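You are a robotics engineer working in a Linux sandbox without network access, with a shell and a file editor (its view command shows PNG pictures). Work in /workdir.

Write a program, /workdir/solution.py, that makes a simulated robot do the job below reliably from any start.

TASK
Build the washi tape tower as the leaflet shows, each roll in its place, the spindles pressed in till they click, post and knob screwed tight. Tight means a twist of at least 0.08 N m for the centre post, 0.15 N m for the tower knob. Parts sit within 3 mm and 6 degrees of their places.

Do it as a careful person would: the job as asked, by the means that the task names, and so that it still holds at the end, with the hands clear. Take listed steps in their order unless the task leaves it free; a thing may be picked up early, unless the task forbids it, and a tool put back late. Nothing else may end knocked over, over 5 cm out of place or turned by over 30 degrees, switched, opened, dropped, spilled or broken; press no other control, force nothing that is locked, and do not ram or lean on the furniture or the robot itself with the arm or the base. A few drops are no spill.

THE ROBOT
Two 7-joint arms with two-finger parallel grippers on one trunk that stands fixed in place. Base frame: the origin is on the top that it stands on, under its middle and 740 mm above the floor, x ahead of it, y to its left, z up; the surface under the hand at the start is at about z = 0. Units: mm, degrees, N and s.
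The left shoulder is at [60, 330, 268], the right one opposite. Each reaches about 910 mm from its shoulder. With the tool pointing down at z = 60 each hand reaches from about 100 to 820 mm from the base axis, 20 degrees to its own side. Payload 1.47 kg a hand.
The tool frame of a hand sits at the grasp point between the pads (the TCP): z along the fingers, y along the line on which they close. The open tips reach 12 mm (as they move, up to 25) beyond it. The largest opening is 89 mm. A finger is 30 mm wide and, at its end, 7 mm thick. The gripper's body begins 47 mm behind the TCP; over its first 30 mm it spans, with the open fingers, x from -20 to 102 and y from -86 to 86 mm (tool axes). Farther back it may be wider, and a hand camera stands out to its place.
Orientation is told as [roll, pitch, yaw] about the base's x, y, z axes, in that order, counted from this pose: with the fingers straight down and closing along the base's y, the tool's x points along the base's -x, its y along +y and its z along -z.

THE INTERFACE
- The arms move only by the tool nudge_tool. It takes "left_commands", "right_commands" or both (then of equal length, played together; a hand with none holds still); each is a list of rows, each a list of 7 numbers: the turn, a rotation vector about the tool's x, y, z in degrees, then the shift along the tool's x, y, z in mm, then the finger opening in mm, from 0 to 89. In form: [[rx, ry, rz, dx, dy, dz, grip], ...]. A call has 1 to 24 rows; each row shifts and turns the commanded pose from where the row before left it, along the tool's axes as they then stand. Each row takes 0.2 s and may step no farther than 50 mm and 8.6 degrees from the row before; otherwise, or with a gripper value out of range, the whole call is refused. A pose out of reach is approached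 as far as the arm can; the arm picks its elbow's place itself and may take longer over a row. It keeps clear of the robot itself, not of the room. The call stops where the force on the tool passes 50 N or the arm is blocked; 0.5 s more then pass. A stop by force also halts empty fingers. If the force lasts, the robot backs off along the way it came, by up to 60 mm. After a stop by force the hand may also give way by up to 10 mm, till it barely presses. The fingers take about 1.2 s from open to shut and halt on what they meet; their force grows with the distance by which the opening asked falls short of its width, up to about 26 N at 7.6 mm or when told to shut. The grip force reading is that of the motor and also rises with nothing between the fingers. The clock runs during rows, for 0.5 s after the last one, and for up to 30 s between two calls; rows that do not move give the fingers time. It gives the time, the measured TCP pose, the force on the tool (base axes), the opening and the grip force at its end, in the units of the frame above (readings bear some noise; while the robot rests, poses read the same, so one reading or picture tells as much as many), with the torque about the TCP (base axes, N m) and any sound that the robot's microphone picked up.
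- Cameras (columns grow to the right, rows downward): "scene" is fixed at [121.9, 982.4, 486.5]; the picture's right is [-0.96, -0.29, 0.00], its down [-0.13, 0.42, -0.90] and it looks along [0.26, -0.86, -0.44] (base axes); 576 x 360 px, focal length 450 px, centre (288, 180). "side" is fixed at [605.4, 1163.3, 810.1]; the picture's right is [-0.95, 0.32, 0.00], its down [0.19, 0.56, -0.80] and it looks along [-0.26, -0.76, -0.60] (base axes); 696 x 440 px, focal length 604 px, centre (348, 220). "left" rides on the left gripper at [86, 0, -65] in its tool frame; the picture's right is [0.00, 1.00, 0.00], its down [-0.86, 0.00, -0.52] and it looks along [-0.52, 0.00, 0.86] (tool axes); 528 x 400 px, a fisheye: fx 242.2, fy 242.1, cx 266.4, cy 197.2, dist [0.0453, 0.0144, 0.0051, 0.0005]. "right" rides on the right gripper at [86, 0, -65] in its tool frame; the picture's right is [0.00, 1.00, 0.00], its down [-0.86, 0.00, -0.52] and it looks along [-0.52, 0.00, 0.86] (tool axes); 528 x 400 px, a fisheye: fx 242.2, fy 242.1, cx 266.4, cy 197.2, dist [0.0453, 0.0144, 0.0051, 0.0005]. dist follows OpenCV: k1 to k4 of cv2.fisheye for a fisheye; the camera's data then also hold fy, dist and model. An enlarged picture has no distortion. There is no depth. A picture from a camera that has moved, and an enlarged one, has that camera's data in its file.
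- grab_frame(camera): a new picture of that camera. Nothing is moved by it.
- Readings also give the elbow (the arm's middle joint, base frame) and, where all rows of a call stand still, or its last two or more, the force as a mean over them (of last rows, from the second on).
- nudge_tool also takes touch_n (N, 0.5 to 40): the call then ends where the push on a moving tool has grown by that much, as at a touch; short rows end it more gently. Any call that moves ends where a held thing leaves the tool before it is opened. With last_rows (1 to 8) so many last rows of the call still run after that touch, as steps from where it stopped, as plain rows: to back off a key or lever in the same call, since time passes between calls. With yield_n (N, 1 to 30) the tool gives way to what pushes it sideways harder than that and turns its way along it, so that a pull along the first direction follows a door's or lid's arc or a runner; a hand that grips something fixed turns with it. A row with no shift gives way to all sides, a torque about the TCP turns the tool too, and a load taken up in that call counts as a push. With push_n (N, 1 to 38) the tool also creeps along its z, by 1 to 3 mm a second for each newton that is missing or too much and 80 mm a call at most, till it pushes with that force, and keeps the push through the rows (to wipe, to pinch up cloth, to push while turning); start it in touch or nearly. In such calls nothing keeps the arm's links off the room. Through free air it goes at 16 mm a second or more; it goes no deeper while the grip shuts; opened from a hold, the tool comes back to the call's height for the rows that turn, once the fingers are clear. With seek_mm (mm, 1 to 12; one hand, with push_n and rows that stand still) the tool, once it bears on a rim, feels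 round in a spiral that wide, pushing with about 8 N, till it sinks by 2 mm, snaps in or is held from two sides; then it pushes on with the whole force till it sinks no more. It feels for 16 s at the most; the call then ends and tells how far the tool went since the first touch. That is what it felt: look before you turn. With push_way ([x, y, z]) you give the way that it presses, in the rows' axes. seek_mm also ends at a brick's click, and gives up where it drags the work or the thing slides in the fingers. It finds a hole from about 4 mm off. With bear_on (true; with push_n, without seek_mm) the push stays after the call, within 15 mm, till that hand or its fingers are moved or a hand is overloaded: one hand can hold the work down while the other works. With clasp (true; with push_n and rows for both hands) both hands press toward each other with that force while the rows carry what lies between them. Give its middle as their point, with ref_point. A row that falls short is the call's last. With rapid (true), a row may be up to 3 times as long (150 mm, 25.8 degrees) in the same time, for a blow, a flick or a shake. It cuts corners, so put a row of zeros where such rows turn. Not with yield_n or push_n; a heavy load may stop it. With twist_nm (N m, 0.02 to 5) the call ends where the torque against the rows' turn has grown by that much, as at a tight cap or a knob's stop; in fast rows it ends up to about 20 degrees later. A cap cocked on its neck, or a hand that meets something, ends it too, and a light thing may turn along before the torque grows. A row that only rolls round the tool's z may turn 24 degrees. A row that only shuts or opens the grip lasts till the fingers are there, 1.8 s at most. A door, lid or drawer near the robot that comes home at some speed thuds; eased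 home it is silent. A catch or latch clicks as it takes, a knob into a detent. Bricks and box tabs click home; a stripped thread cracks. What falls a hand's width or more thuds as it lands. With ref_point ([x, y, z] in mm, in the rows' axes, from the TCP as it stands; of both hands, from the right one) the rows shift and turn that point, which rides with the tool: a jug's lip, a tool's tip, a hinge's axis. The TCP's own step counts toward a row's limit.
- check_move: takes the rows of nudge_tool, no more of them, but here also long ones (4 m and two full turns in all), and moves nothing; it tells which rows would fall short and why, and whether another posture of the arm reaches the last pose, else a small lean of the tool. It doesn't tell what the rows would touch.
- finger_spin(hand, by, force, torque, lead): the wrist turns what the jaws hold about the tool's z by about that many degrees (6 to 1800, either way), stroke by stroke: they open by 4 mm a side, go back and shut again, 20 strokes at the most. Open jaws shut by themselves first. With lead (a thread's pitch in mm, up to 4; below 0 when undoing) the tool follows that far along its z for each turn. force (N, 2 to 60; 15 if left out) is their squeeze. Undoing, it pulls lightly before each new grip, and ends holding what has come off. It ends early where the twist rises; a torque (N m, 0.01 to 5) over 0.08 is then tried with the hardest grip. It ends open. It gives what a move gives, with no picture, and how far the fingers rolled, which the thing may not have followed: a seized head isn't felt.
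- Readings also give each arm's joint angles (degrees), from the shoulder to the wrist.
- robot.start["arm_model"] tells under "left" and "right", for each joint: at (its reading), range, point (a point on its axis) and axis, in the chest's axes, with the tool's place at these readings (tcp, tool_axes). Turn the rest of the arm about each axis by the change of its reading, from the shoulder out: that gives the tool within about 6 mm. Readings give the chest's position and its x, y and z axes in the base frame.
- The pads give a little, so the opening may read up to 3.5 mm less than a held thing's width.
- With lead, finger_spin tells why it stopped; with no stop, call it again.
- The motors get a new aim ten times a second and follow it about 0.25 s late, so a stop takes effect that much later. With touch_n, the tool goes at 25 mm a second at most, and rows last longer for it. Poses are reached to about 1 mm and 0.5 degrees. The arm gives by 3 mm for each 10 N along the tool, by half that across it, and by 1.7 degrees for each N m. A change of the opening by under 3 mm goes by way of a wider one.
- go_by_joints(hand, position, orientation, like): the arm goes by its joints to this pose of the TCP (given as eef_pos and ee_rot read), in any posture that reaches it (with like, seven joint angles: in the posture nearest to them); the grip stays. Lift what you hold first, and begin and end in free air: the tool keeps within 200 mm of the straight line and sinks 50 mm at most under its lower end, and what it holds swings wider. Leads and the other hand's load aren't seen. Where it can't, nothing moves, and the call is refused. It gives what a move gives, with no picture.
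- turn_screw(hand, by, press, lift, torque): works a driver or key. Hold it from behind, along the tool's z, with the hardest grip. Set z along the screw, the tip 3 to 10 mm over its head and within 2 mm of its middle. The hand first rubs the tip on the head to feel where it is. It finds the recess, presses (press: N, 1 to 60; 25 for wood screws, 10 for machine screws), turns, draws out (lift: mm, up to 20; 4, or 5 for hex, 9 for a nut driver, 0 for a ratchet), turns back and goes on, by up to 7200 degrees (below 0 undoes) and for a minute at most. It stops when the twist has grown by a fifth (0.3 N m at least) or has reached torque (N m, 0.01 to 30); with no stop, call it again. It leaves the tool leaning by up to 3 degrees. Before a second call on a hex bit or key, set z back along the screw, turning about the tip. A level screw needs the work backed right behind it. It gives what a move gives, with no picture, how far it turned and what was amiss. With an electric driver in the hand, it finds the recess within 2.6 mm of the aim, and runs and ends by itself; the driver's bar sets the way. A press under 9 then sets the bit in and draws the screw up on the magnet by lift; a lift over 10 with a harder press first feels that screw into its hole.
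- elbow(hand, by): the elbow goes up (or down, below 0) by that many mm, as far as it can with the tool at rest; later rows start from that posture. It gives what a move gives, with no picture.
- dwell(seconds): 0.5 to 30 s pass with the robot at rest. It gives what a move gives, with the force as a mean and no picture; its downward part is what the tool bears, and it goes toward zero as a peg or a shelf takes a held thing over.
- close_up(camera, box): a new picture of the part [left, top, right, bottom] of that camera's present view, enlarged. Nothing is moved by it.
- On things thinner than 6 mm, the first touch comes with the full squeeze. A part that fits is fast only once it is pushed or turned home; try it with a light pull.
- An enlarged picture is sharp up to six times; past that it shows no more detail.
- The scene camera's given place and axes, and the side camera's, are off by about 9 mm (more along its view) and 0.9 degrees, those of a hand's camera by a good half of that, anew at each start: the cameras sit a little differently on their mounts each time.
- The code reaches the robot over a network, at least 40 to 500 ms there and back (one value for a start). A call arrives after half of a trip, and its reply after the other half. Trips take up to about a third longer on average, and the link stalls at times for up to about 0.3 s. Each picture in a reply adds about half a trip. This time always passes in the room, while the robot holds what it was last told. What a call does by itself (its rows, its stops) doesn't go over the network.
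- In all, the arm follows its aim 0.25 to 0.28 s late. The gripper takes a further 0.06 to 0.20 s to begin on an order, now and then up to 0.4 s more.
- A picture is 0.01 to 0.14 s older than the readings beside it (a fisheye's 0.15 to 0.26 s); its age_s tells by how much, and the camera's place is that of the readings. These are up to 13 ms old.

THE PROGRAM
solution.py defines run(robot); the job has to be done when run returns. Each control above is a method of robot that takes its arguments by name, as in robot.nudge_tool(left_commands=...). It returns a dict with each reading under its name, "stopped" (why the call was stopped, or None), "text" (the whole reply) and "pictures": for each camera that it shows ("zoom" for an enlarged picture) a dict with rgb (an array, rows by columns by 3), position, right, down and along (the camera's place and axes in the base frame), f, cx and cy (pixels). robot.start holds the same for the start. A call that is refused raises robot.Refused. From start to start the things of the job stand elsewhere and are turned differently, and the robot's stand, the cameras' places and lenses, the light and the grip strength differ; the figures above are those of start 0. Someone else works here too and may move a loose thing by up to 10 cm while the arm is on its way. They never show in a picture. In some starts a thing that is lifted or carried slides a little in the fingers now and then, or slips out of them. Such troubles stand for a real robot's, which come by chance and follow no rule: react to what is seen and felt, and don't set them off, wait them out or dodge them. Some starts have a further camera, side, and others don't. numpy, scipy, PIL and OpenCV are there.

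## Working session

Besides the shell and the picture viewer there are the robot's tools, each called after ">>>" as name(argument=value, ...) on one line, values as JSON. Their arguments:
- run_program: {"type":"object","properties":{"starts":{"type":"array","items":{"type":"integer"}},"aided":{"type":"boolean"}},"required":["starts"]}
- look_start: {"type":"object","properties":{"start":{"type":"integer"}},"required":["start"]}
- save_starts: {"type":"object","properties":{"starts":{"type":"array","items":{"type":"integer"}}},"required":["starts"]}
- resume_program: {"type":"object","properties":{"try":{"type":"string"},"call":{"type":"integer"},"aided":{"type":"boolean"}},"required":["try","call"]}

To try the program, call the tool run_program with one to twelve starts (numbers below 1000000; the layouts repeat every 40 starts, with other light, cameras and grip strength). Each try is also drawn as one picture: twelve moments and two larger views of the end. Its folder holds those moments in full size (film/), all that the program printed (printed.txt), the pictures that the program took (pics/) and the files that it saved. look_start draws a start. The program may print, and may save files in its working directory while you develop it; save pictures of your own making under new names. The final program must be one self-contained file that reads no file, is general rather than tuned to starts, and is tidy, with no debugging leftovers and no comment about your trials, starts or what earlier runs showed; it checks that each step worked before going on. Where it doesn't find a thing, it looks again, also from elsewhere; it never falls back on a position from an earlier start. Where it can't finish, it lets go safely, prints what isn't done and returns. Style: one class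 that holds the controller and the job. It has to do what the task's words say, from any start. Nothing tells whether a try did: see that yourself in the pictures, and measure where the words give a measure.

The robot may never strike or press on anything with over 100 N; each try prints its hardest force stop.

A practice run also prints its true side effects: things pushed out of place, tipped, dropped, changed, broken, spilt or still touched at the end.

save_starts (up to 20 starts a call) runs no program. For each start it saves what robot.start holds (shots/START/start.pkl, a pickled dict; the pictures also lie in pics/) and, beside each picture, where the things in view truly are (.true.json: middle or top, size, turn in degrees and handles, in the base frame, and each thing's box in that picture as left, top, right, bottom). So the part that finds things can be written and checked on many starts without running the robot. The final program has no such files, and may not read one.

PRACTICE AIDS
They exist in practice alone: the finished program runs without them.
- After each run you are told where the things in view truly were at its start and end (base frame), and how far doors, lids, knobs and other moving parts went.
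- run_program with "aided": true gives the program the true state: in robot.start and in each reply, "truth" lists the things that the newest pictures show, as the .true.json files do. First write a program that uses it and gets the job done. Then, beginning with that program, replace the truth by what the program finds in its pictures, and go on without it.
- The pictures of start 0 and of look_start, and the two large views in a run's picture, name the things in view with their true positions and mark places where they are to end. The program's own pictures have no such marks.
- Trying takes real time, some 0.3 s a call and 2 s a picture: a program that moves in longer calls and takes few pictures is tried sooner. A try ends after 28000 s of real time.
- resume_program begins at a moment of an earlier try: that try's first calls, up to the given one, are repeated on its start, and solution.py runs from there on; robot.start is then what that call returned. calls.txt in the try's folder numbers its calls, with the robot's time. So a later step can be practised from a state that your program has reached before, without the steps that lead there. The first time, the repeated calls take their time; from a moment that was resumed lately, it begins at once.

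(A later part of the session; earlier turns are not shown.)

```bash
cd /workdir && cat parts/70_job.py parts/90_debug.py
```

```text
    # ------------------------------------------------------------------ handling a part

    def hold(self, part):
        """Notes how a part lies in its hand."""
        part.in_hand = self.in_hand(part, *self.pose(part.hand))

    def holds(self, part):
        return part.hand is not None and abs(self.gap(part.hand) - part.width) < 5.0

    def track(self, part):
        """Brings the place of a held part up to date."""
        pos, rot = self.pose(part.hand)
        part.pos, part.rot = pos + rot @ part.in_hand[0], rot @ part.in_hand[1]
        if not self.holds(part):
            raise RuntimeError("it is not in the fingers")

    def descend(self, hand, z, limit):
        """Lowers the tool to a height. Returns False if it touches something before that."""
        tare = self.force(hand)
        for _ in range(4):
            before = self.pose(hand)[0][2]
            if not self.shift(hand, (z - self.arms[hand].aim[0][2]) * UP, step=5.0, touch_n=limit):
                return True
            self.follow(hand, [], rest=3)
            self.log("touch", self.pose(hand)[0], self.force(hand) - tare)
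            if (self.force(hand) - tare)[2] > 1.2 or self.pose(hand)[0][2] > before - 0.4:
                break
        return False

    def close_in(self, hand, pos):
        """Lowers the open fingers round a part."""
        if self.descend(hand, pos[2] + 6.0, 4.0) or self.pose(hand)[0][2] < pos[2] + 9.0:
            self.follow(hand, [], rest=1)
            self.shift(hand, pos - self.pose(hand)[0], step=3.0, rest=3, touch_n=4.0)
        if self.pose(hand)[0][2] > pos[2] + 2.5:
            raise RuntimeError("the fingers met something on their way down")

    def grip(self, part, hand):
        """Shuts the fingers on a part, which they bring into their middle."""
        self.set_grip(hand, 0.0)
        pos, rot = self.pose(hand)
        part.pos = part.pos - rot[:, 1] * (rot[:, 1] @ (part.pos - pos))
        part.hand, part.slid = hand, False
        self.hold(part)
        self.log("gripped", self.gap(hand), self.state[hand + "_grasp_force"], part.in_hand[0])
        self.track(part)

    def ready(self, hand, opening):
        if not self.arms[hand].calibrated:
            self.set_grip(hand, OPEN)
            self.calibrate(hand)
        self.arms[hand].grip = opening

    def grasp(self, part, hand, rot, out, opening):
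        """Looks at a part from close by and grips it."""
        self.ready(hand, opening)
        grasp, turns = part.rot.T @ rot, part.kind == "plate" or not self.upright(part)
        self.travel(hand, self.grip_pose(part, rot, out) + 55.0 * UP, rot)
        view, seen = self.zoom(hand, [part], 16.0), self.thing(part.kind, part.pos, part.rot)
        quality = self.match([view], [seen], [3, 3, 0.1, 0, 0, 3 * turns], self.things(but=[part]))
        self.log("pick", part.name, seen.pos, seen.pos - part.pos, "q", quality)
        self.keep("pick", [view], [seen])
        if quality < 0.28:
            raise RuntimeError("it is not where it was seen")
        part.pos, part.rot, rot = self.at_height(seen.pos, part.pos[2]), seen.rot, seen.rot @ grasp
        pos = self.grip_pose(part, rot, out)
        self.arrive(hand, [(pos + 45.0 * UP, rot)], rest=3)
        self.close_in(hand, pos)
        self.grip(part, hand)
        part.source = self.thing(part.kind, part.pos, part.rot)

    def line_up(self, part, foot, rot):
        """The tool pose near these axes that holds a part upright with its foot at a point."""
        offset, held = part.in_hand
        if part.kind == "plate":
            turn = self.heading((self.base.rot.T @ rot @ held)[:, 0])
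            rot = self.base.rot @ self.turn(UP * 120.0 * np.round(turn / 120.0)) @ held.T
        else:
            tilt = np.degrees(np.cross((rot @ held)[:, 2], UP))
            rot = self.turn(tilt) @ rot if np.linalg.norm(tilt) > 0.5 else rot
        return foot - rot @ offset, rot

    def carry(self, part, rests, rise):
        """Takes a held part to the best of some poses, so much higher. Returns that pose."""
        found = self.placing(part.hand, part, part.in_hand, rests)
        if not found:
            raise RuntimeError("the hand finds no room to set it down")
        rest, rot = found
        self.travel(part.hand, rest.pos + rise * UP - rot @ part.in_hand[0], rot,
                    130.0 + np.linalg.norm(part.in_hand[0]))
        self.track(part)
        return rest

    def measure_tower(self, view):
        """Finds where the base stands now, which may have been pushed a little or turned."""
        frame, foot, best = self.frame(), self.at_height(self.base.pos, 0.0), (0.0, None)
        for angle in sorted(range(-56, 57, 7), key=abs):
            turn = self.turn(UP * angle)
            seen = [self.thing(thing.kind, foot + turn @ (thing.pos - self.base.pos), turn @ thing.rot)
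                    for thing in frame]
            quality = self.match([view], seen, [2.5, 2.5, 0.2, 0, 0, 2], self.things(but=frame))
            best = max(best, (quality, seen[0]), key=lambda found: found[0])
            if quality > 0.52:
                break
        self.log("  tower", best[1] and best[1].pos, best[1] and best[1].pos - self.base.pos, angle, best[1] and self.heading(best[1].rot[:, 0]), "q", best[0])
        self.base_lost = best[0] < 0.42
        if self.base_lost:
            raise RuntimeError("the base is not where it was seen")
        self.base.pos, self.base.rot = best[1].pos, best[1].rot
        if not self.parts[1].placed:
            self.tell_rings(view, self.base, self.things(but=[self.base]))

    def measure_held(self, view, part, may_slide=True):
        """Finds how a part really lies in the fingers, in which it may have slid or turned."""
        self.track(part)
        others, roll = self.things(but=[part]), 0.5 * (part.kind == "plate")
        axes = self.tool(self.heading(view.tool[1][:, 1]) + 90.0)
        best = self.thing(part.kind, part.pos, part.rot)
        least = self.match([view], [best], [0.8 if may_slide else 1.5, 0.4, 0.05, 0.2, 0.4 if may_slide else 0.8, roll], others, axes)
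        self.log("     held", axes.T @ (best.pos - part.pos), self.turn_vector(axes.T @ best.rot @ part.rot.T @ axes), least)
        if least < 0.3:
            best = part
        for drop, spread in ((0.0, 2.0), (7.0, 2.0), (14.0, 2.0), (21.0, 2.0), (4.0, 6.0)) if may_slide else ():
            seen = self.thing(part.kind, part.pos - drop * UP, part.rot)
            quality = self.match([view], [seen], [spread, 0.4, spread + 1.0, 0.2, spread + 1.0, roll], others, axes)
            turned = np.linalg.norm(self.turn_vector(seen.rot @ part.rot.T))
            if quality > max(least + 0.06, 0.44) and max(part.pos[2] - seen.pos[2], turned) > 4.0:
                best, least, part.slid = seen, quality, True
                self.log("SLID", axes.T @ (best.pos - part.pos), self.turn_vector(axes.T @ best.rot @ part.rot.T @ axes), least)
        part.pos, part.rot = best.pos, best.rot
        self.hold(part)

    def present(self, part):
        """Carries a part over its seat, looks at both and lines them up. Returns the force without a load."""
        hand = part.hand
        self.carry(part, self.seats(part), part.entry + 28.0 - part.height)
        for _ in range(4):
            self.track(part)
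            view = self.zoom(hand, [self.base, part])
            self.keep("present", [view], [part] + self.frame())
            self.measure_held(view, part)
            self.measure_tower(view)
            now, rot = self.arms[hand].aim
            pos, rot = self.line_up(part, self.at_height(self.seat(part), part.entry + 28.0), rot)
            self.arrive(hand, [(pos, rot)], rest=3)
            if np.linalg.norm(pos - now) < 4.0:
                tare = self.force(hand)
                self.descend(hand, pos[2] - 23.0, 3.0)
                return tare
        raise RuntimeError("it does not stay lined up")

    def feel_down(self, part, goal, tare, step=1.6):
        """Lowers a part step by step to goal, giving way sideways. Returns False if it bears on something first."""
        for _ in range(30):
            self.track(part)
            force = self.force(part.hand) - tare
            self.log("     ", part.pos - goal, force)
            if force[2] > 2.2:
                return False
            if part.pos[2] < goal[2] + 0.4:
                return True
            if self.flat(force) > 1.0:
                goal = goal + self.at_height(0.2 * force, 0.0)
            way = np.clip((goal - part.pos) * [0.8, 0.8, 1.0], [-1.6, -1.6, -step], 1.6)
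            self.shift(part.hand, way, rest=3)
        return False

    def press(self, hand, tare, load, steps=12):
        """Presses down with a load or till a click, and gives way to what pushes the tool sideways."""
        clicks = self.clicks
        for _ in range(steps):
            force = self.force(hand) - tare
            self.log("     press", self.pose(hand)[0], force)
            if self.clicks > clicks or (abs(force[2] - load) < 1.0 + 0.12 * load and self.flat(force) < 1.5 + 0.45 * load):
                return
            self.shift(hand, np.clip((force - load * UP) * [0.13, 0.13, 0.33], -2.0, 2.0), rest=3)

    def gauge(self, part, tare):
        """Finds how far a part that has slid sticks out of the fingers, by a touch beside its hole."""
        hand = part.hand
        self.shift(hand, 12.0 * UP)
        self.track(part)
        beside = self.seat(part) + 5.0 * self.pose(hand)[1][:, 1]
        self.follow(hand, [self.line_up(part, self.at_height(beside, part.pos[2]), self.arms[hand].aim[1])], rest=3)
        self.feel_down(part, self.at_height(beside, part.entry - 12.0), tare)
        part.pos, part.slid = self.at_height(part.pos, part.entry), False
        self.hold(part)

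    def enter(self, part, tare):
        """Brings a part into its hole or onto its pins; where it bears on a rim, tries again beside it."""
        hand, rim = part.hand, 88.5 if part.kind == "plate" else part.entry
        for length, heading in PROBES:
            if part.kind == "spindle" and self.clicks > len(self.spindles()):
                return
            if part.slid:
                self.gauge(part, tare)
            goal = self.at_height(self.seat(part) + length * self.ray(heading), rim - 3.5)
            if self.force(hand)[2] > tare[2] + 1.2:
                self.shift(hand, 3.0 * UP, rest=0)
                lifted = self.at_height(goal, part.pos[2] + 2.5)
                self.follow(hand, [self.line_up(part, lifted, self.arms[hand].aim[1])], rest=3)
            if self.feel_down(part, goal, tare) or part.pos[2] < rim - 2.0:
                return
            self.log("contact", length, heading, part.pos - self.seat(part), part.entry - part.height)
            part.slid = part.pos[2] > part.entry + 3.0
            if part.pos[2] > part.entry + 0.7:
                part.pos = self.at_height(part.pos, part.entry)
                self.hold(part)
            view = self.zoom(hand, [self.base, part])
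            self.keep("contact", [view], [part] + self.frame())
            self.measure_held(view, part, False)
            self.measure_tower(view)
        raise RuntimeError("it does not go in")

    def rise(self, hand):
        pos, rot = self.arms[hand].aim
        self.follow(hand, [(pos + 16.0 * UP, rot)], step=8.0, rest=0)
        self.follow(hand, [(self.at_height(pos, np.clip(pos[2] + 50.0, 160.0, max(pos[2] + 16.0, 220.0))), rot)])

    def release(self, part):
        """Opens the fingers a little and takes the hand up and away."""
        hand, part.hand = part.hand, None
        self.set_grip(hand, part.width + 10.0)
        self.rise(hand)

    def put_down(self, part, rests):
        """Sets a held part down in one of some poses, or else where it was taken."""
        hand = part.hand
        rest = self.carry(part, rests if self.placing(hand, part, part.in_hand, rests) else [part.source], 40.0)
        self.measure_held(self.zoom(hand, [part], 16.0), part)
        pos, rot = self.arms[hand].aim
        if self.upright(rest) and part.kind != "plate":
            pos, rot = self.line_up(part, rest.pos + 40.0 * UP, rot)
        self.arrive(hand, [(pos - 15.0 * UP, rot)], rest=3)
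        tare = self.force(hand)
        self.descend(hand, pos[2] - 38.0, 3.0)
        self.press(hand, tare, 2.5, 6)
        self.press(hand, tare, 0.5, 3)
        self.track(part)
        self.log("put down", part.name, part.pos - rest.pos, part.rot[:, 2])
        part.pos, part.rot = self.at_height(part.pos, rest.pos[2]), rest.rot
        self.release(part)

    # ------------------------------------------------------------------ the steps of the job

    def take(self, part):
        """Picks a part up so that it can be fitted; stands it up or moves it first where need be."""
        for moves in range(5):
            if part.pos is None:
                self.seek(part)
            if part.placed:
                return
            if self.upright(part):
                ways = [(self.seats, LEANS)] + [(self.stands, LEANS)] * (moves < 3)
            elif part.rot[2, 2] > 0.7:
                ways = [(self.stands, LEANS + STEEP_LEANS)]
            else:
                ways = [(self.stands, STEEP_LEANS), (self.beds, LEANS + STEEP_LEANS)]
            for tight, (poses, leans) in product((False, True), ways):
                rests = poses(part)
                grip = self.plan(part, rests, leans, tight)
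                if grip:
                    break
            else:
                raise RuntimeError("no hand gets at it")
            self.grasp(part, *grip)
            self.shift(part.hand, 20.0 * UP, step=7.0, rest=0)
            self.track(part)
            if poses == self.seats:
                return
            self.put_down(part, rests)
        raise RuntimeError("no hand can take it to its seat")

    def insert(self, part):
        """Sets a held part onto its seat and lets go."""
        hand, tare = part.hand, self.present(part)
        if "roll" in part.kind:
            if self.feel_down(part, self.at_height(self.seat(part), 75.0), tare, 3.5):
                lowest = max(part.height + 0.5, 45.0 + part.pos[2] - self.pose(hand)[0][2])
                self.feel_down(part, self.at_height(self.seat(part), lowest), tare, 9.0)
            if part.pos[2] > 76.0:
                raise RuntimeError("it does not go over the spindle")
            part.placed = True
        else:
            self.enter(part, tare)
            part.placed = True
            for load in (5.0, 9.0, 14.0) if part.kind == "spindle" else (3.0,):
                self.press(hand, tare, load)
                if not self.loose_spindles():
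                    break
            self.press(hand, tare, 0.0)
            self.track(part)
            if part.kind == "spindle" and self.loose_spindles() and part.pos[2] > part.entry - 4.0:
                part.placed = False
                raise RuntimeError("it does not go into its socket")
        self.log("seated", part.pos - self.seat(part), self.loose_spindles())
        self.release(part)

    def spindles(self):
        return [part for part in self.parts if part.kind == "spindle" and part.placed]

    def loose_spindles(self):
        """How many of the spindles in the base have not been heard to click in."""
        return max(len(self.spindles()) - self.clicks, 0)

    def roll(self, hand):
        return self.wrist_angles(hand, *self.arms[hand].aim)[1]

    def spin(self, hand, roll, speed, lead=0.0, **guard):
        """Rolls the upright tool, and lets it follow a thread of this lead. Returns why it stopped."""
        (pos, rot), angle = self.arms[hand].aim, roll - self.roll(hand)
        poses = [(pos + UP * lead * part / 360.0, self.turn(UP * part) @ rot) for part in angle * np.arange(1, 4) / 3]
        return self.follow(hand, poses, spin=speed, rest=0, **guard)

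    def reach_for(self, part, roll):
        """Takes hold of a part on its seat from straight above. Returns the force without a load."""
        standing = SimpleNamespace(**vars(part))
        standing.pos, standing.rot = self.seat(part), self.base.rot
        for hand in self.hands_over(standing.pos):
            rot = self.tool(self.heading(standing.pos - self.arms[hand].shoulder) + roll)
            if self.reachable(hand, self.grip_pose(standing, rot, np.zeros(3)), rot):
                break
        else:
            raise RuntimeError("no hand can get straight over it")
        self.ready(hand, part.width + 12.0)
        self.travel(hand, self.grip_pose(standing, rot, np.zeros(3)) + 55.0 * UP, rot)
        standing.pos = self.seat(part) + self.check(part) * UP
        standing.pos[:2] = self.seat(part)[:2]
        self.close_in(hand, self.grip_pose(standing, rot, np.zeros(3)))
        tare = self.force(hand)
        self.grip(part, hand)
        self.follow(hand, [], rest=3)
        return tare

    def regrip(self, part, roll, z):
        """Lets go, rolls the hand and takes hold again at a height. Returns the force without a load."""
        hand = part.hand
        self.follow(hand, [(self.pose(hand)[0], self.arms[hand].aim[1])], rest=0)
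        self.set_grip(hand, part.width + 9.0)
        self.spin(hand, roll, 20.0)
        self.shift(hand, (z - self.pose(hand)[0][2]) * UP, rest=3)
        tare = self.force(hand)
        self.set_grip(hand, 0.0)
        self.follow(hand, [], rest=3)
        self.track(part)
        return tare

    def screw(self, part):
        """Screws a part down, stroke by stroke, till more twist than the task asks for is felt twice."""
        tare, hand = self.reach_for(part, 140.0), part.hand
        (most, least, free), z = THREADS[part.kind], self.pose(hand)[0][2]
        twist, felt = None, 0
        for stroke in range(26):
            self.press(hand, tare, 8.0 if twist else 5.0, 6)
            before = self.roll(hand)
            if twist:
                stopped = self.spin(hand, before - 21.0, 0.9, twist_nm=max(twist, least))
                felt += bool(stopped)
                if not stopped:
                    twist = twist - 0.015 if twist > least - 0.02 else None
            else:
                stopped = self.spin(hand, -140.0, 20.0 if part.wound + 280.0 <= free else 5.0, 1.0, twist_nm=0.06)
                part.wound += before - self.roll(hand)
                z -= (before - self.roll(hand)) / 360.0
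                twist, felt = most if stopped else None, 0
            self.log("stroke", stroke, before - self.roll(hand), bool(stopped), "twist", twist, felt, self.pose(hand)[0], z, self.force(hand) - tare, self.state[hand + "_moment"][2], self.loose_spindles())
            self.base.pos = self.at_height(self.pose(hand)[0], 0.0)
            if felt == 2:
                part.fast = True
                return self.press(hand, tare, 0.0, 4)
            tare = self.regrip(part, self.roll(hand) if twist and self.roll(hand) > -110.0 else 140.0, z)
        raise RuntimeError("it does not get tight")

    def loosen(self, part):
        """Undoes a screwed part by most of a turn."""
        tare, hand = self.reach_for(part, -120.0), part.hand
        part.fast = False
        self.press(hand, tare, 10.0)
        self.spin(hand, 120.0, 5.0, 1.0)
        part.wound -= 240.0
        self.base.pos = self.at_height(self.pose(hand)[0], 0.0)
        self.press(hand, tare, 0.0)
        self.release(part)

    def press_home(self, spindle, load):
        """Presses with shut fingers on a spindle, or on the plate where it lies on it."""
        for hand, about in ((hand, about) for hand in self.hands_over(self.base.pos) for about in (0.0, 180.0)):
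            out = self.seat(spindle) - self.base.pos
            rot = self.tool(self.heading(out) + about)
            pos = self.at_height(self.base.pos + 0.9 * out, 93.0 + self.tips(0.0))
            if abs(self.wrist_angles(hand, pos, rot)[1]) < 150.0 and self.reachable(hand, pos, rot):
                break
        else:
            raise RuntimeError("no hand can get straight over a spindle")
        self.ready(hand, 0.0)
        before = self.seat(spindle)
        self.travel(hand, pos + 42.0 * UP, rot, 160.0)
        self.measure_tower(self.zoom(hand, self.frame()))
        self.arrive(hand, [(self.at_height(pos + self.seat(spindle) - before, pos[2] + 10.0), rot)], rest=3)
        tare, self.popped = self.force(hand), False
        self.descend(hand, pos[2], 3.0)
        self.press(hand, tare, load)
        self.rise(hand)

    def mend_spindles(self):
        """Presses on the spindles in turn, with the knob undone and harder each round, till all have clicked in."""
        if self.parts[-1].fast:
            self.loosen(self.parts[-1])
        for load in (5.0, 9.0, 14.0):
            for spindle in sorted(self.spindles(), key=lambda part: self.flat(self.seat(part) - self.pose(self.hand)[0])):
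                for _ in range(5):
                    self.press_home(spindle, load)
                    self.log("pressed", spindle.name, load, self.loose_spindles())
                    if not self.loose_spindles():
                        return
                    if not self.popped:
                        break
        raise RuntimeError("a spindle does not click in")

    def height_over_seat(self, part, least, sides=4):
        """Looks for a part on the tower, from so many sides at most. Returns how high it sits, or None."""
        hand = self.hand
        azimuth = self.heading(self.base.pos - self.arms[hand].shoulder)
        for roll in (None, -110.0, 0.0, 110.0)[:sides]:
            if roll is not None and not self.viewpoint(hand, self.at_height(self.seat(part), 190.0), self.tool(azimuth + roll)):
                continue
            view = self.zoom(hand, self.frame() + [self.thing(part.kind, self.seat(part))])
            self.measure_tower(view)
            seen = self.thing(part.kind, self.seat(part) + (0.0 if part.fast else 3.0) * UP, self.base.rot)
            play = 1.2 if "roll" in part.kind else 0.3
            quality = self.match([view], [seen], [play, play, 2, 0, 0, 0], self.things(but=[part]))
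            self.keep("inspect", [view], [seen] + self.frame())
            self.log("inspect", part.name, seen.pos - self.seat(part), "q", quality)
            if quality > least:
                return seen.pos[2] - self.seat(part)[2]
        return None

    def check(self, part):
        """Makes sure that a part is on the tower. Returns its height over its seat."""
        height = self.height_over_seat(part, 0.36)
        if height is None:
            part.pos, part.placed = self.seat(part), False
            raise RuntimeError("it is not seen on the tower")
        return height

    def recover(self, part):
        """Gets the hand into free air after a mishap and notes what has become of the part."""
        hand = self.hand
        if part.placed or part is self.base or not self.holds(part):
            if part.hand is not None:
                part.pos, part.hand = self.pose(hand)[0], None
            if not part.placed:
                self.lose(part)
            self.open_up(hand)
        self.rise(hand)
        if self.base_lost:
            self.find_base(hand)
            self.base_lost = False

    def fit(self, part):
        """Does one step of the leaflet, or what is left of it, and checks it."""
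        if part.hand and part.mishaps % 2 == 0:
            self.put_down(part, self.stands(part))
        if not part.placed and not part.hand:
            self.take(part)
        if not part.placed:
            self.insert(part)
        if self.loose_spindles():
            self.check(part)
            self.mend_spindles()
        if not part.fast:
            self.screw(part)
            self.release(part)
        if self.check(part) > 2.5:
            part.fast = part.kind not in THREADS
            raise RuntimeError("it is not down on its seat")
        if self.loose_spindles():
            raise RuntimeError("a spindle has popped out")

    def persist(self, step, part):
        """Does a step, and tries again where something goes amiss."""
        for part.mishaps in range(9):
            try:
                if part.mishaps:
                    self.recover(part)
                return step(part)
            except (RuntimeError, self.robot.Refused) as mishap:
                print(f"{part.name}: {mishap}")
                self.log("TROUBLE", part.name, mishap, self.pose(self.hand)[0], self.gap(self.hand), self.loose_spindles())
        raise LookupError(f"the step with the {part.name} keeps failing")

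    def prepare(self, base):
        """Finds all parts and makes sure that a hand can stand straight over the base."""
        self.park("right")
        self.park("left")
        self.survey()
        if not self.hands_over(base.pos, 232.0):
            self.slide(base)

    def slide(self, base):
        """Pinches the base by its stud and slides it to the nearest free place that a hand gets over."""
        rim, others = base.pos + self.circle(74.0, 0.0)[:, :3], self.things(but=[base])
        for way in (length * out for length in range(10, 160, 5) for out in self.ray(np.arange(0.0, 360.0, 10.0))):
            if (self.hands_over(base.pos + way, 238.0)
                    and self.clearance(np.vstack([rim + way / 2.0, rim + way]), others) > 5.0):
                grip = self.plan(base, [self.thing("base", base.pos + way, base.rot)], LEANS)
                if grip:
                    break
        else:
            raise LookupError("there is no room for the base within reach")
        self.grasp(base, *grip)
        self.shift(base.hand, way, step=3.0, rest=3)
        self.track(base)
        self.release(base)
        self.measure_tower(self.zoom(self.hand, [base]))
        if not self.hands_over(base.pos, 225.0):
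            raise RuntimeError("it has not followed the hand")

    def leave(self):
        """Sets down what is still held and takes both hands clear."""
        try:
            for part in self.parts:
                if self.holds(part) and not part.placed:
                    self.rise(part.hand)
                    self.put_down(part, self.stands(part))
        except (RuntimeError, self.robot.Refused) as mishap:
            print(f"Setting down failed: {mishap}")
        self.open_up(self.hand)
        try:
            self.park(self.hand)
        except (RuntimeError, self.robot.Refused) as mishap:
            print(f"Parking failed: {mishap}")

    def build(self):
        """Builds the tower, and tells what is not done if that fails."""
        undone = list(self.parts)
        try:
            self.persist(self.prepare, self.base)
            while undone:
                self.persist(self.fit, undone[0])
                undone.pop(0)
            print("The tower is built.")
        except LookupError as reason:
            print(f"Stopped: {reason}. Not done: {', '.join(part.name for part in undone)}.")
        self.leave()

    def log(self, *items):
        def show(item):
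            if isinstance(item, (np.ndarray, list)) and len(item) and not isinstance(item[0], str):
                return "[" + " ".join(f"{v:.2f}" for v in item) + "]"
            return f"{item:.3f}" if isinstance(item, (float, np.floating)) else str(item)
        with open("log.txt", "a") as file:
            print(f"{self.state['time']:.0f}", *map(show, items), file=file)

    def keep(self, tag, views, things=()):
        import copy
        import pickle
        bare = [SimpleNamespace(**{k: v for k, v in vars(view).items() if k not in ("smooth", "plan")}) for view in views]
        for view in bare:
            view.rgb = cv2.imencode(".jpg", np.ascontiguousarray(view.rgb), [cv2.IMWRITE_JPEG_QUALITY, 97, cv2.IMWRITE_JPEG_SAMPLING_FACTOR, cv2.IMWRITE_JPEG_SAMPLING_FACTOR_444])[1]
        with open("kept.pkl", "ab") as file:
            pickle.dump(dict(tag=tag, time=self.state["time"], views=bare, things=copy.deepcopy(list(things)), base=self.base,
                             parts=self.parts, sockets=self.sockets, fixtures=self.fixtures,
                             mount={h: a.mount for h, a in self.arms.items()}), file)



def run(robot):
    TowerBuilder(robot).build()
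```

```bash
cd /workdir && cat parts/30_vision.py parts/40_scan.py
```

```text
    # ------------------------------------------------------------------ shapes

    def circle(self, radius, height, centre=np.zeros(3)):
        """Rows of point, tangent and the normal of a face that must be in view."""
        angles = np.linspace(0.0, 360.0, int(np.clip(3.0 * radius, 12, 90)), endpoint=False)
        out = self.ray(angles)
        return np.hstack([centre + radius * out + height * UP, self.ray(angles + 90.0), 0.0 * out])

    def line(self, start, end, face=np.zeros(3)):
        length = np.linalg.norm(end - start)
        count = int(max(length / 2.5, 1))
        points = start + np.outer((np.arange(count) + 0.5) / count, end - start)
        return np.hstack([points, np.tile([*(end - start) / length, *face], (count, 1))])

    def make_shapes(self):
        """For each kind of thing its sharp edges, its turned sides and cylinders that fill it."""
        shapes = {}
        for kind, profile in PROFILES.items():
            spans = [(*low, *high) for low, high in zip(profile, profile[1:]) if high[1] > low[1]]
            shapes[kind] = SimpleNamespace(
                edges=[self.circle(*corner) for corner in profile],
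                sides=[(r0, z0, z1) for r0, z0, r1, z1 in spans if r0 == r1],
                solids=[(0.0, 0.0, min(r0, r1), z0, z1) for r0, z0, r1, z1 in spans])
        for kind, circles in SKINS.items():
            shapes[kind].skin = np.vstack([self.circle(*circle)[:, :3] for circle in circles])
        shapes["base"].edges += [self.circle(*ring, socket) for socket in SOCKETS for ring in RING_CIRCLES]
        plate = shapes["plate"] = SimpleNamespace(edges=[self.circle(3.7, 9.0)], sides=[], solids=[])
        plate.skin = np.vstack([self.line(0.2 * socket, 0.8 * socket)[:, :3] for socket in SOCKETS]) + 9.0 * UP
        for socket in SOCKETS:
            out = socket / 46.0
            side = np.cross(UP, out)
            corners = [along * out + across * side
                       for along, across in ((8.66, -15), (60, -15), (60, 15), (8.66, 15))]
            for start, end in zip(corners, corners[1:]):
                plate.edges += [self.line(start + 9.0 * UP, end + 9.0 * UP),
                                self.line(start, end, np.cross(end - start, UP))]
            plate.edges.append(self.circle(5.7, 9.0, socket))
            plate.solids += [(*(along * out[:2]), 15.0, 0.0, 9.0) for along in (10.0, 28.0, 45.0)]
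        for shape in shapes.values():
            shape.edges = np.vstack(shape.edges)
        shapes["holder"] = SimpleNamespace(solids=[(0.0, 0.0, 40.0, 0.0, 16.0)])
        shapes["column"] = SimpleNamespace(solids=[(0.0, 0.0, 64.0, 0.0, 15.0), (0.0, 0.0, 50.0, 0.0, 330.0)])
        return shapes

    @staticmethod
    def thing(kind, pos, rot=np.eye(3)):
        return SimpleNamespace(kind=kind, pos=np.array(pos, float), rot=rot)

    @staticmethod
    def part(kind, colour, name, ring, height):
        width, depth, entry = HANDLING[kind]
        return SimpleNamespace(
            kind=kind, colour=colour, name=name, ring=ring, height=height, width=width, depth=depth, entry=entry,
            pos=None, rot=np.eye(3), last_seen=None, source=None, hand=None, in_hand=None, mishaps=0, slid=False,
            placed=False, wound=0.0, fast=kind not in THREADS)

    @staticmethod
    def tips(gap):
        """How far the finger tips reach beyond the TCP."""
        return np.interp(gap, [16, 26, 42, 58, 74, 89], [25.0, 24.8, 23.6, 21.2, 17.5, 12.0])

    def hand_boxes(self, gap):
        """The hand as boxes in the tool frame: rows of lower and upper corners."""
        tip, half = self.tips(gap), gap / 2.0
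        finger = [(-15.5, half, tip - 42, 15.5, half + 7, tip), (-9, half, tip - 50, 9, half + 13, tip - 9),
                  (-14, half, -48, 14, half + 30, tip - 45), (-14, 0, -80, 14, half + 47, -44)]
        mirrored = [(x0, -y1, z0, x1, -y0, z1) for x0, y0, z0, x1, y1, z1 in finger]
        body = [(-24, -50, -100, 24, 50, -47), (-37, -50, -200, 37, 50, -100), (-55, -25, -119, -32, 25, -82),
                (30, -15, -99, 112, 15, -65)]
        return np.array(finger + mirrored + body, float)

    # ------------------------------------------------------------------ pictures

    def view(self, hand, picture):
        """A picture with the camera and the hand as they stood when it was taken."""
        return SimpleNamespace(
            hand=hand, rgb=picture["rgb"],
            origin=np.array(picture["position"], float),
            axes=np.array([picture["right"], picture["down"], picture["along"]], float).T,
            focal=np.array([picture["f"], picture.get("fy", picture["f"])]),
            centre=np.array([picture["cx"], picture["cy"]]), dist=picture.get("dist"),
            tool=self.pose(hand), gap=self.gap(hand))

    def grab(self, hand):
        return self.view(hand, self.call("grab_frame", camera=hand)["pictures"][hand])

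    def zoom(self, hand, things, margin=8.0):
        """An enlarged picture of things."""
        lens, (pos, rot) = self.arms[hand].lens, self.pose(hand)
        lens.origin, lens.axes = pos + rot @ CAMERA_AT, rot @ CAMERA_AXES
        points, across = self.contours(lens.origin, things)
        pixels = self.project(lens, np.vstack([points + margin * across, points - margin * across]))
        size = np.array(lens.rgb.shape[1::-1]) - 1
        low, high = np.clip(pixels.min(0), 0, size), np.clip(pixels.max(0), 0, size)
        side = np.clip((high - low).max(), 80, 300)
        low = np.clip((low + high - side) / 2, 0, size - side)
        reply = self.call("close_up", camera=hand, box=[int(value) for value in (*low, *(low + side))])
        return self.view(hand, reply["pictures"]["zoom"])

    def camera(self, view):
        """The place and axes of a view's camera, corrected for the error of its mount."""
        mount = self.arms[view.hand].mount
        return view.origin + view.axes @ mount[:3], view.axes @ self.turn(mount[3:])

    def project(self, view, points):
        origin, axes = self.camera(view)
        local = (points - origin) @ axes
        if view.dist is None:
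            scale = 1.0 / np.maximum(local[..., 2], 1e-3)
        else:
            radius = self.flat(local) + 1e-9
            angle = np.arctan2(radius, local[..., 2])
            scale = angle * np.polyval([*view.dist[::-1], 1.0], angle ** 2) / radius
        return (view.centre + view.focal * local[..., :2] * scale[..., None]).astype(np.float32)

    def sample(self, view, points):
        """The picture's colours at an array of points with two leading axes."""
        if not hasattr(view, "smooth"):
            view.smooth = cv2.GaussianBlur(view.rgb.astype(np.float32), (0, 0), 0.6 if view.dist is not None else 1.0)
        return cv2.remap(view.smooth, self.project(view, points), None, cv2.INTER_LINEAR,
                         borderMode=cv2.BORDER_REPLICATE)

    def visible(self, view, points, things=()):
        """Which points are in the picture and hidden neither by the fingers nor by things."""
        eye = self.camera(view)[0]
        pixels = self.project(view, points)
        seen = ((pixels > 4) & (pixels < np.array(view.rgb.shape[1::-1]) - 5)).all(-1)
        if view.dist is not None:
            seen &= self.flat(pixels - view.centre) < 1.1 * view.focal[0]
        pos, rot = view.tool
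        start, way = (eye - pos) @ rot, (points - eye) @ rot + 1e-9
        for box in self.hand_boxes(view.gap)[:9]:
            low, high = (box[:3] - 0.7 - start) / way, (box[3:] + 0.7 - start) / way
            enter, leave = np.minimum(low, high).max(-1), np.maximum(low, high).min(-1)
            seen &= (enter > leave) | (enter > 0.99) | (leave < 0.0)
        return seen & self.in_sight(eye, points, things)

    def in_sight(self, eye, points, things):
        seen = np.ones(points.shape[:-1], bool)
        for thing in things:
            start, way = (eye - thing.pos) @ thing.rot, (points - eye) @ thing.rot + 1e-9
            for x, y, radius, bottom, top in self.shapes[thing.kind].solids:
                low, high = (bottom + 0.2 - start[2]) / way[..., 2], (top - 0.2 - start[2]) / way[..., 2]
                enter, leave = np.maximum(np.minimum(low, high), 0.0), np.minimum(np.maximum(low, high), 1.0)
                off = start[:2] - (x, y)
                nearest = np.clip(-way[..., :2] @ off / self.flat(way) ** 2, enter, leave)
                seen &= (enter > leave) | (self.flat(off + nearest[..., None] * way[..., :2]) > radius - 0.25)
        return seen

    def contours(self, eye, things):
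        """Points on the edges of things as seen from eye, and across each edge a unit step."""
        points, tangents = [], []
        for thing in things:
            shape, start = self.shapes[thing.kind], (eye - thing.pos) @ thing.rot
            rows = [shape.edges[np.einsum("ij,ij->i", shape.edges[:, 6:], start - shape.edges[:, :3]) >= 0.0]]
            for radius, bottom, top in shape.sides:
                if self.flat(start) > radius + 1.0:
                    spread = np.degrees(np.arccos(radius / self.flat(start)))
                    for out in radius * self.ray(self.heading(start) + np.array([-spread, spread])):
                        rows.append(self.line(out + bottom * UP, out + top * UP))
            rows = np.vstack(rows)
            points.append(thing.pos + rows[:, :3] @ thing.rot.T)
            tangents.append(rows[:, 3:6] @ thing.rot.T)
        points, tangents = np.vstack(points), np.vstack(tangents)
        across = np.cross(points - eye, tangents)
        return points, across / np.linalg.norm(across, axis=1, keepdims=True)

    def outline(self, view, things, others):
        points, across = self.contours(self.camera(view)[0], things)
        seen = self.visible(view, points, [*things, *others])
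        return points[seen], across[seen]

    def edge_profiles(self, view, points, across, offsets):
        """How strong an edge is, from 0 to 1, at these offsets across each point."""
        pixel = np.median(np.linalg.norm(points - view.origin, axis=1)) / view.focal[0]
        colours = self.sample(view, points[:, None] + across[:, None] * offsets[:, None])
        half = max(int(round(1.0 * pixel / (offsets[1] - offsets[0]))), 1)
        padded = np.pad(colours, ((0, 0), (half, half), (0, 0)), mode="edge")
        change = np.linalg.norm(padded[:, 2 * half:] - padded[:, :-2 * half], axis=2)
        change /= colours.mean(2) + 25.0
        return change / (change + 0.12), pixel

    def match(self, views, things, spread, others=(), axes=np.eye(3), search=True):
        """Moves things as one body till their outline lies on the edges in the pictures.

        spread tells how far each of three shifts and three turns about axes may be off, and
        with six more numbers the same for the camera's mount. Returns how good the match is.
        """
        spread = np.r_[spread, np.zeros(12 - len(spread))]
        free = spread > 0
        random = np.random.default_rng(0)
        total, quality = np.zeros(free.sum()), 0.0
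        for stage in range(3):
            pivot, slopes, profiles, pixels = things[0].pos, [], [], []
            reach = 2.5 * spread[:3].max() + 2.0 if search and stage == 0 else 3.0
            offsets = np.arange(-reach, reach + 0.01, 0.1)
            for view in views:
                points, across = self.outline(view, things, others)
                if len(points) < 8:
                    continue
                eye, eye_axes = self.camera(view)
                slopes.append(np.hstack([
                    across @ axes, np.radians(np.cross(points - pivot, across)) @ axes,
                    -across @ view.axes, -np.radians(np.cross(points - eye, across)) @ eye_axes])[:, free])
                profile, pixel = self.edge_profiles(view, points, across, offsets)
                profiles.append(profile)
                pixels.append(np.full(len(points), max(pixel, 0.2)))
            if not slopes:
                return 0.0
            slopes, profiles, pixels = np.vstack(slopes), np.vstack(profiles), np.concatenate(pixels)
            step = np.zeros(free.sum())
            if search and stage == 0:
                some = random.permutation(len(slopes))[:400]
                for scale in (1.0, 0.4, 0.15):
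                    trials = step + scale * spread[free] * random.uniform(-2.0, 2.0, (1500, len(step)))
                    index = np.clip(np.rint((trials @ slopes[some].T + reach) / 0.1), 0, len(offsets) - 1)
                    step = trials[profiles[some, index.astype(int)].mean(1).argmax()]
            peaks = np.zeros_like(profiles)
            inner = profiles[:, 1:-1]
            peaks[:, 1:-1] = inner * ((inner >= profiles[:, :-2]) & (inner > profiles[:, 2:]))
            for width in (2.5, 1.8, 1.3, 1.3):
                miss = (offsets - (slopes @ step)[:, None]) / (width * pixels[:, None])
                scores = peaks * np.exp(-0.5 * miss ** 2)
                weights = (scores.max(1) / pixels) ** 2
                prior = 1.0 / spread[free] ** 2
                step = np.linalg.solve((slopes.T * weights) @ slopes + np.diag(prior),
                                       slopes.T @ (weights * offsets[scores.argmax(1)]) - prior * total)
            total += step
            quality = scores.max(1).mean()
            change = np.zeros(12)
            change[free] = step
            self.arms[views[0].hand].mount += change[6:]
            turn = self.turn(axes @ change[3:6])
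            for thing in things:
                thing.pos, thing.rot = pivot + turn @ (thing.pos - pivot) + axes @ change[:3], turn @ thing.rot
        return quality

    # ------------------------------------------------------------------ searching the table

    def plan_view(self, view):
        """The picture laid onto the table: its edges by their doubled angle, its warmth, and a weight."""
        if not hasattr(view, "plan"):
            eye, span = self.camera(view)[0], np.arange(-240, 241) * CELL
            around = np.dstack([*np.meshgrid(span, span), np.full((481, 481), -eye[2])])
            colours = self.sample(view, eye + around)
            slope = cv2.Sobel(colours, -1, 1, 0) + 1j * cv2.Sobel(colours, -1, 0, 1)
            edge = (slope ** 2).sum(2) / (4.0 * (colours.mean(2) + 25.0)) ** 2
            edge /= np.abs(edge) + 0.12 * np.sqrt(np.abs(edge)) + 1e-6
            weight = np.clip(1.0 - (self.flat(around) / (1.3 * eye[2])) ** 2, 0.0, 1.0)
            weight[weight > 0] *= self.visible(view, (eye + around)[weight > 0], self.fixtures)
            weight = cv2.erode(weight, np.ones((5, 5)))
            warmth = (colours[..., 0] - colours[..., 2]) / (colours.sum(2) + 15.0)
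            view.plan = (np.dstack([edge.real, edge.imag, warmth, weight > 0]) * weight[..., None]).astype(np.float32)
        return view.plan

    def level(self, view, z, x=MAP_X[None], y=MAP_Y[:, None]):
        """The edges and weights of a view at points of height z, by default at the map's cells."""
        eye = self.camera(view)[0]
        scale = eye[2] / (eye[2] - z) / CELL
        u, v = np.broadcast_arrays((x - eye[0]) * scale + 240, (y - eye[1]) * scale + 240)
        return cv2.remap(self.plan_view(view), u.astype(np.float32), v.astype(np.float32), cv2.INTER_LINEAR)

    def scan(self, views, kind, rot, z, levels):
        """For each cell of the map, how well the edges fit a thing that lies there."""
        thing, eye = self.thing(kind, z * UP, rot), 1e4 * UP + 1.0
        points, across = self.contours(eye, [thing])
        keep = self.in_sight(eye, points, [thing]) & (points[:, 2] > 3.0)
        points, normals = points[keep], (across[keep, 0] + 1j * across[keep, 1]) ** 2
        score = 0.0
        heights = np.round(points[:, 2] / 5.0) * 5.0
        half = int(self.flat(points).max() / CELL) + 2
        for height in np.unique(heights):
            if height not in levels:
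                total = sum(self.level(view, height) for view in views)
                levels[height] = total[..., :2] / (total[..., 3:] + 0.25)
            kernel = np.zeros((2 * half + 1,) * 2, complex)
            cells = np.rint(points[heights == height, 1::-1] / CELL).astype(int) + half
            np.add.at(kernel, tuple(cells.T), normals[heights == height] / len(points))
            score += cv2.filter2D(levels[height][..., 0], -1, kernel.real)
            score += cv2.filter2D(levels[height][..., 1], -1, kernel.imag)
        radius, bottom, top = (self.shapes[kind].sides or [(0, 0, 0)])[0]
        if top - bottom > 50.0:
            sides, weight = 0.0, 2.0
            for view in views:
                eye = self.camera(view)[0]
                out = (MAP_X[None] - eye[0]) + 1j * (MAP_Y[:, None] - eye[1]) + 1e-3
                side = (1j * out / np.abs(out)).astype(np.complex64)
                normal = side ** 2
                for sign in (-radius, radius):
                    for height in (25.0, 40.0, 55.0, 68.0):
                        edge = self.level(view, height, MAP_X + sign * side.real, MAP_Y[:, None] + sign * side.imag)
                        sides += edge[..., 0] * normal.real + edge[..., 1] * normal.imag
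                        weight += edge[..., 3]
            score = 0.4 * score + 0.6 * sides / weight
        return score

    def candidates(self, views, kind, poses, count, levels, allowed=True):
        """The best places for a thing in any of these poses, each a turn and a height."""
        scores = np.array([self.scan(views, kind, rot, z, levels) for rot, z in poses])
        best, found = scores.max(0) * allowed, []
        for _ in range(count):
            row, column = np.unravel_index(best.argmax(), best.shape)
            rot, z = poses[scores[:, row, column].argmax()]
            found.append(self.thing(kind, [MAP_X[column], MAP_Y[row], z], rot))
            found[-1].score = best[row, column]
            cv2.circle(best, (int(column), int(row)), 10, 0.0, -1)
        return found

    def colour(self, views, thing, others=()):
        """A part's colour against the table round it: brightness, red to green, yellow to blue."""
        shape, tints = self.shapes[thing.kind], []
        for view in views:
            points = thing.pos + shape.skin @ thing.rot.T
            points = points[self.visible(view, points, [thing, *others])]
            ground = self.at_height(thing.pos, 0.0) + self.circle(45.0, 0.0)[:, :3]
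            ground = ground[self.visible(view, ground, [thing, *others])]
            if len(points) > 5 and len(ground) > 20 and self.flat(thing.pos - view.origin) < 1.1 * view.origin[2]:
                own, table = (np.log(np.median(self.sample(view, p[None])[0], 0) + 10.0) for p in (points, ground))
                tints.append(own - table)
        if not tints:
            return np.full(3, 9.0)
        red, green, blue = np.median(tints, 0)
        return np.array([(red + green + blue) / 3.0, red - green, (red + green) / 2.0 - blue])

    def mismatch(self, part, colour):
        return np.linalg.norm((colour - COLOURS[part.colour]) / [0.22, 0.06, 0.08])

    def map_table(self, views):
        """Finds the foot of the leaflets and the cells that lie on the table before them."""
        total = sum(self.level(view, 0.0) for view in views)
        warmth, seen = total[..., 2] / (total[..., 3] + 1e-6), total[..., 3] > 0.05
        reach = np.hypot(MAP_X - self.base.pos[0], MAP_Y[:, None] - self.base.pos[1])
        warmth /= np.median(warmth[seen & (reach < 200.0)])
        wood = (seen & (warmth > 0.6)).astype(np.float32)
        _, labels, stats, _ = cv2.connectedComponentsWithStats((seen & (warmth < 0.6)).astype(np.uint8))
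        paper = (labels > 0) & (stats[labels, cv2.CC_STAT_AREA] > 900)
        onset = paper & (np.roll(cv2.blur(wood, (61, 1)), 31, 1) > 0.55) & (MAP_X > self.base.pos[0] + 80.0)
        feet = np.where(onset.any(1), MAP_X[onset.argmax(1)], MAP_X[-1])
        self.leaflet = np.median(feet[np.abs(MAP_Y - self.base.pos[1]) < 150.0])
        self.boards = minimum_filter1d(np.minimum(median_filter(feet, 15), self.leaflet + 185.0), 9)
        self.bare = cv2.blur(wood, (45, 45)) * (MAP_X < self.boards[:, None])

    def tones(self, view, points, things):
        """For a grid of points, the logarithms of their colours against the wood round them, and weights."""
        eye = self.camera(view)[0]
        weight = np.clip(1.0 - (self.flat(points - eye) / (1.3 * eye[2])) ** 2, 0.0, 1.0)
        weight[weight > 0] *= self.visible(view, points[weight > 0], things)
        weight = cv2.erode(weight * (MAP_X < self.boards[:, None] - 4.0), np.ones((3, 3)))[..., None]
        tones, plain = np.log(self.sample(view, points) + 10.0), weight > 0
        for _ in range(2):
            sums = cv2.blur(np.dstack([tones * plain, plain]), (41, 41))
            local = tones - sums[..., :3] / (sums[..., 3:] + 1e-6)
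            plain = plain & (np.linalg.norm(local, axis=2, keepdims=True) < 0.25)
        return local, weight

    def mark_changes(self, views, things):
        """Notes with each view where the table and the base look neither bare nor as they first did."""
        old_views, old_things = self.first_look
        grid = np.dstack([*np.meshgrid(MAP_X, MAP_Y), np.zeros(self.bare.shape)])
        on_base = self.flat(grid - self.base.pos) < 74.0
        grid[on_base, 2] = 15.0
        old_grid = grid.copy()
        old_grid[on_base] = old_things[0].pos + (grid[on_base] - self.base.pos) @ self.base.rot @ old_things[0].rot.T
        weights, sums, squares = 1e-6, 0.0, 0.0
        for view in old_views:
            tones, weight = self.tones(view, old_grid, old_things)
            weights, sums, squares = weights + weight, sums + weight * tones, squares + weight * tones ** 2
        usual, known = sums / weights, np.minimum(weights[..., 0] / 0.5, 1.0)
        scatter = np.sqrt(np.maximum(squares / weights - usual ** 2, 0.0).sum(2))
        for view in views:
            tones, weight = self.tones(view, grid, things)
            change = np.minimum(np.linalg.norm(tones - usual, axis=2) - scatter, np.linalg.norm(tones, axis=2))
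            change = np.clip(change / 0.15 - 0.2, 0.0, 1.0) * known
            view.change = np.dstack([change, np.ones_like(change)]) * weight

    def change_at(self, views, points):
        """How new, from 0 to 1, the views look at these points."""
        total = 0.0
        for view in views:
            eye = self.camera(view)[0]
            slant = (points - eye)[..., :2] / (eye[2] - points[..., 2:])
            on_base = self.flat(eye[:2] + slant * (eye[2] - 15.0) - self.base.pos[:2]) < 74.0
            cells = (eye[:2] + slant * (eye[2] - 15.0 * on_base[..., None]) - [MAP_X[0], MAP_Y[0]]) / CELL
            cells = np.clip(np.rint(cells).astype(int), 0, [len(MAP_X) - 1, len(MAP_Y) - 1])
            total = total + view.change[cells[..., 1], cells[..., 0]]
        return total[..., 0] / (total[..., 1] + 0.15)

    def covering(self, views, kind, centre, tilt, floor):
        """The pose near centre, with this tilt and over this floor, in which a part covers most of a change."""
        shape, options = self.shapes[kind], []
        edges = shape.edges[:, :3]
        body = np.vstack([shape.skin[::len(shape.skin) // 24 + 1], edges[::len(edges) // 24 + 1]])
        shifts = np.array(list(product(range(-24, 25, 3), range(-24, 25, 3), [0])))
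        for heading in range(0, 360 if tilt % 180 or kind == "plate" else 1, 10):
            rot = self.turn(UP * heading) @ self.turn([0.0, tilt, 0.0])
            places = shifts + self.at_height(centre - rot @ body.mean(0), floor - (edges @ rot[2]).min())
            points = places[:, None] + body @ rot.T
            buried = (self.flat(points - self.base.pos) < 71.0) & (points[..., 2] < 11.0)
            scores = self.change_at(views, points).mean(1) - 3.0 * buried.mean(1)
            options.append((scores.max(), self.thing(kind, places[scores.argmax()], rot)))
        return max(options, key=lambda option: option[0])
```

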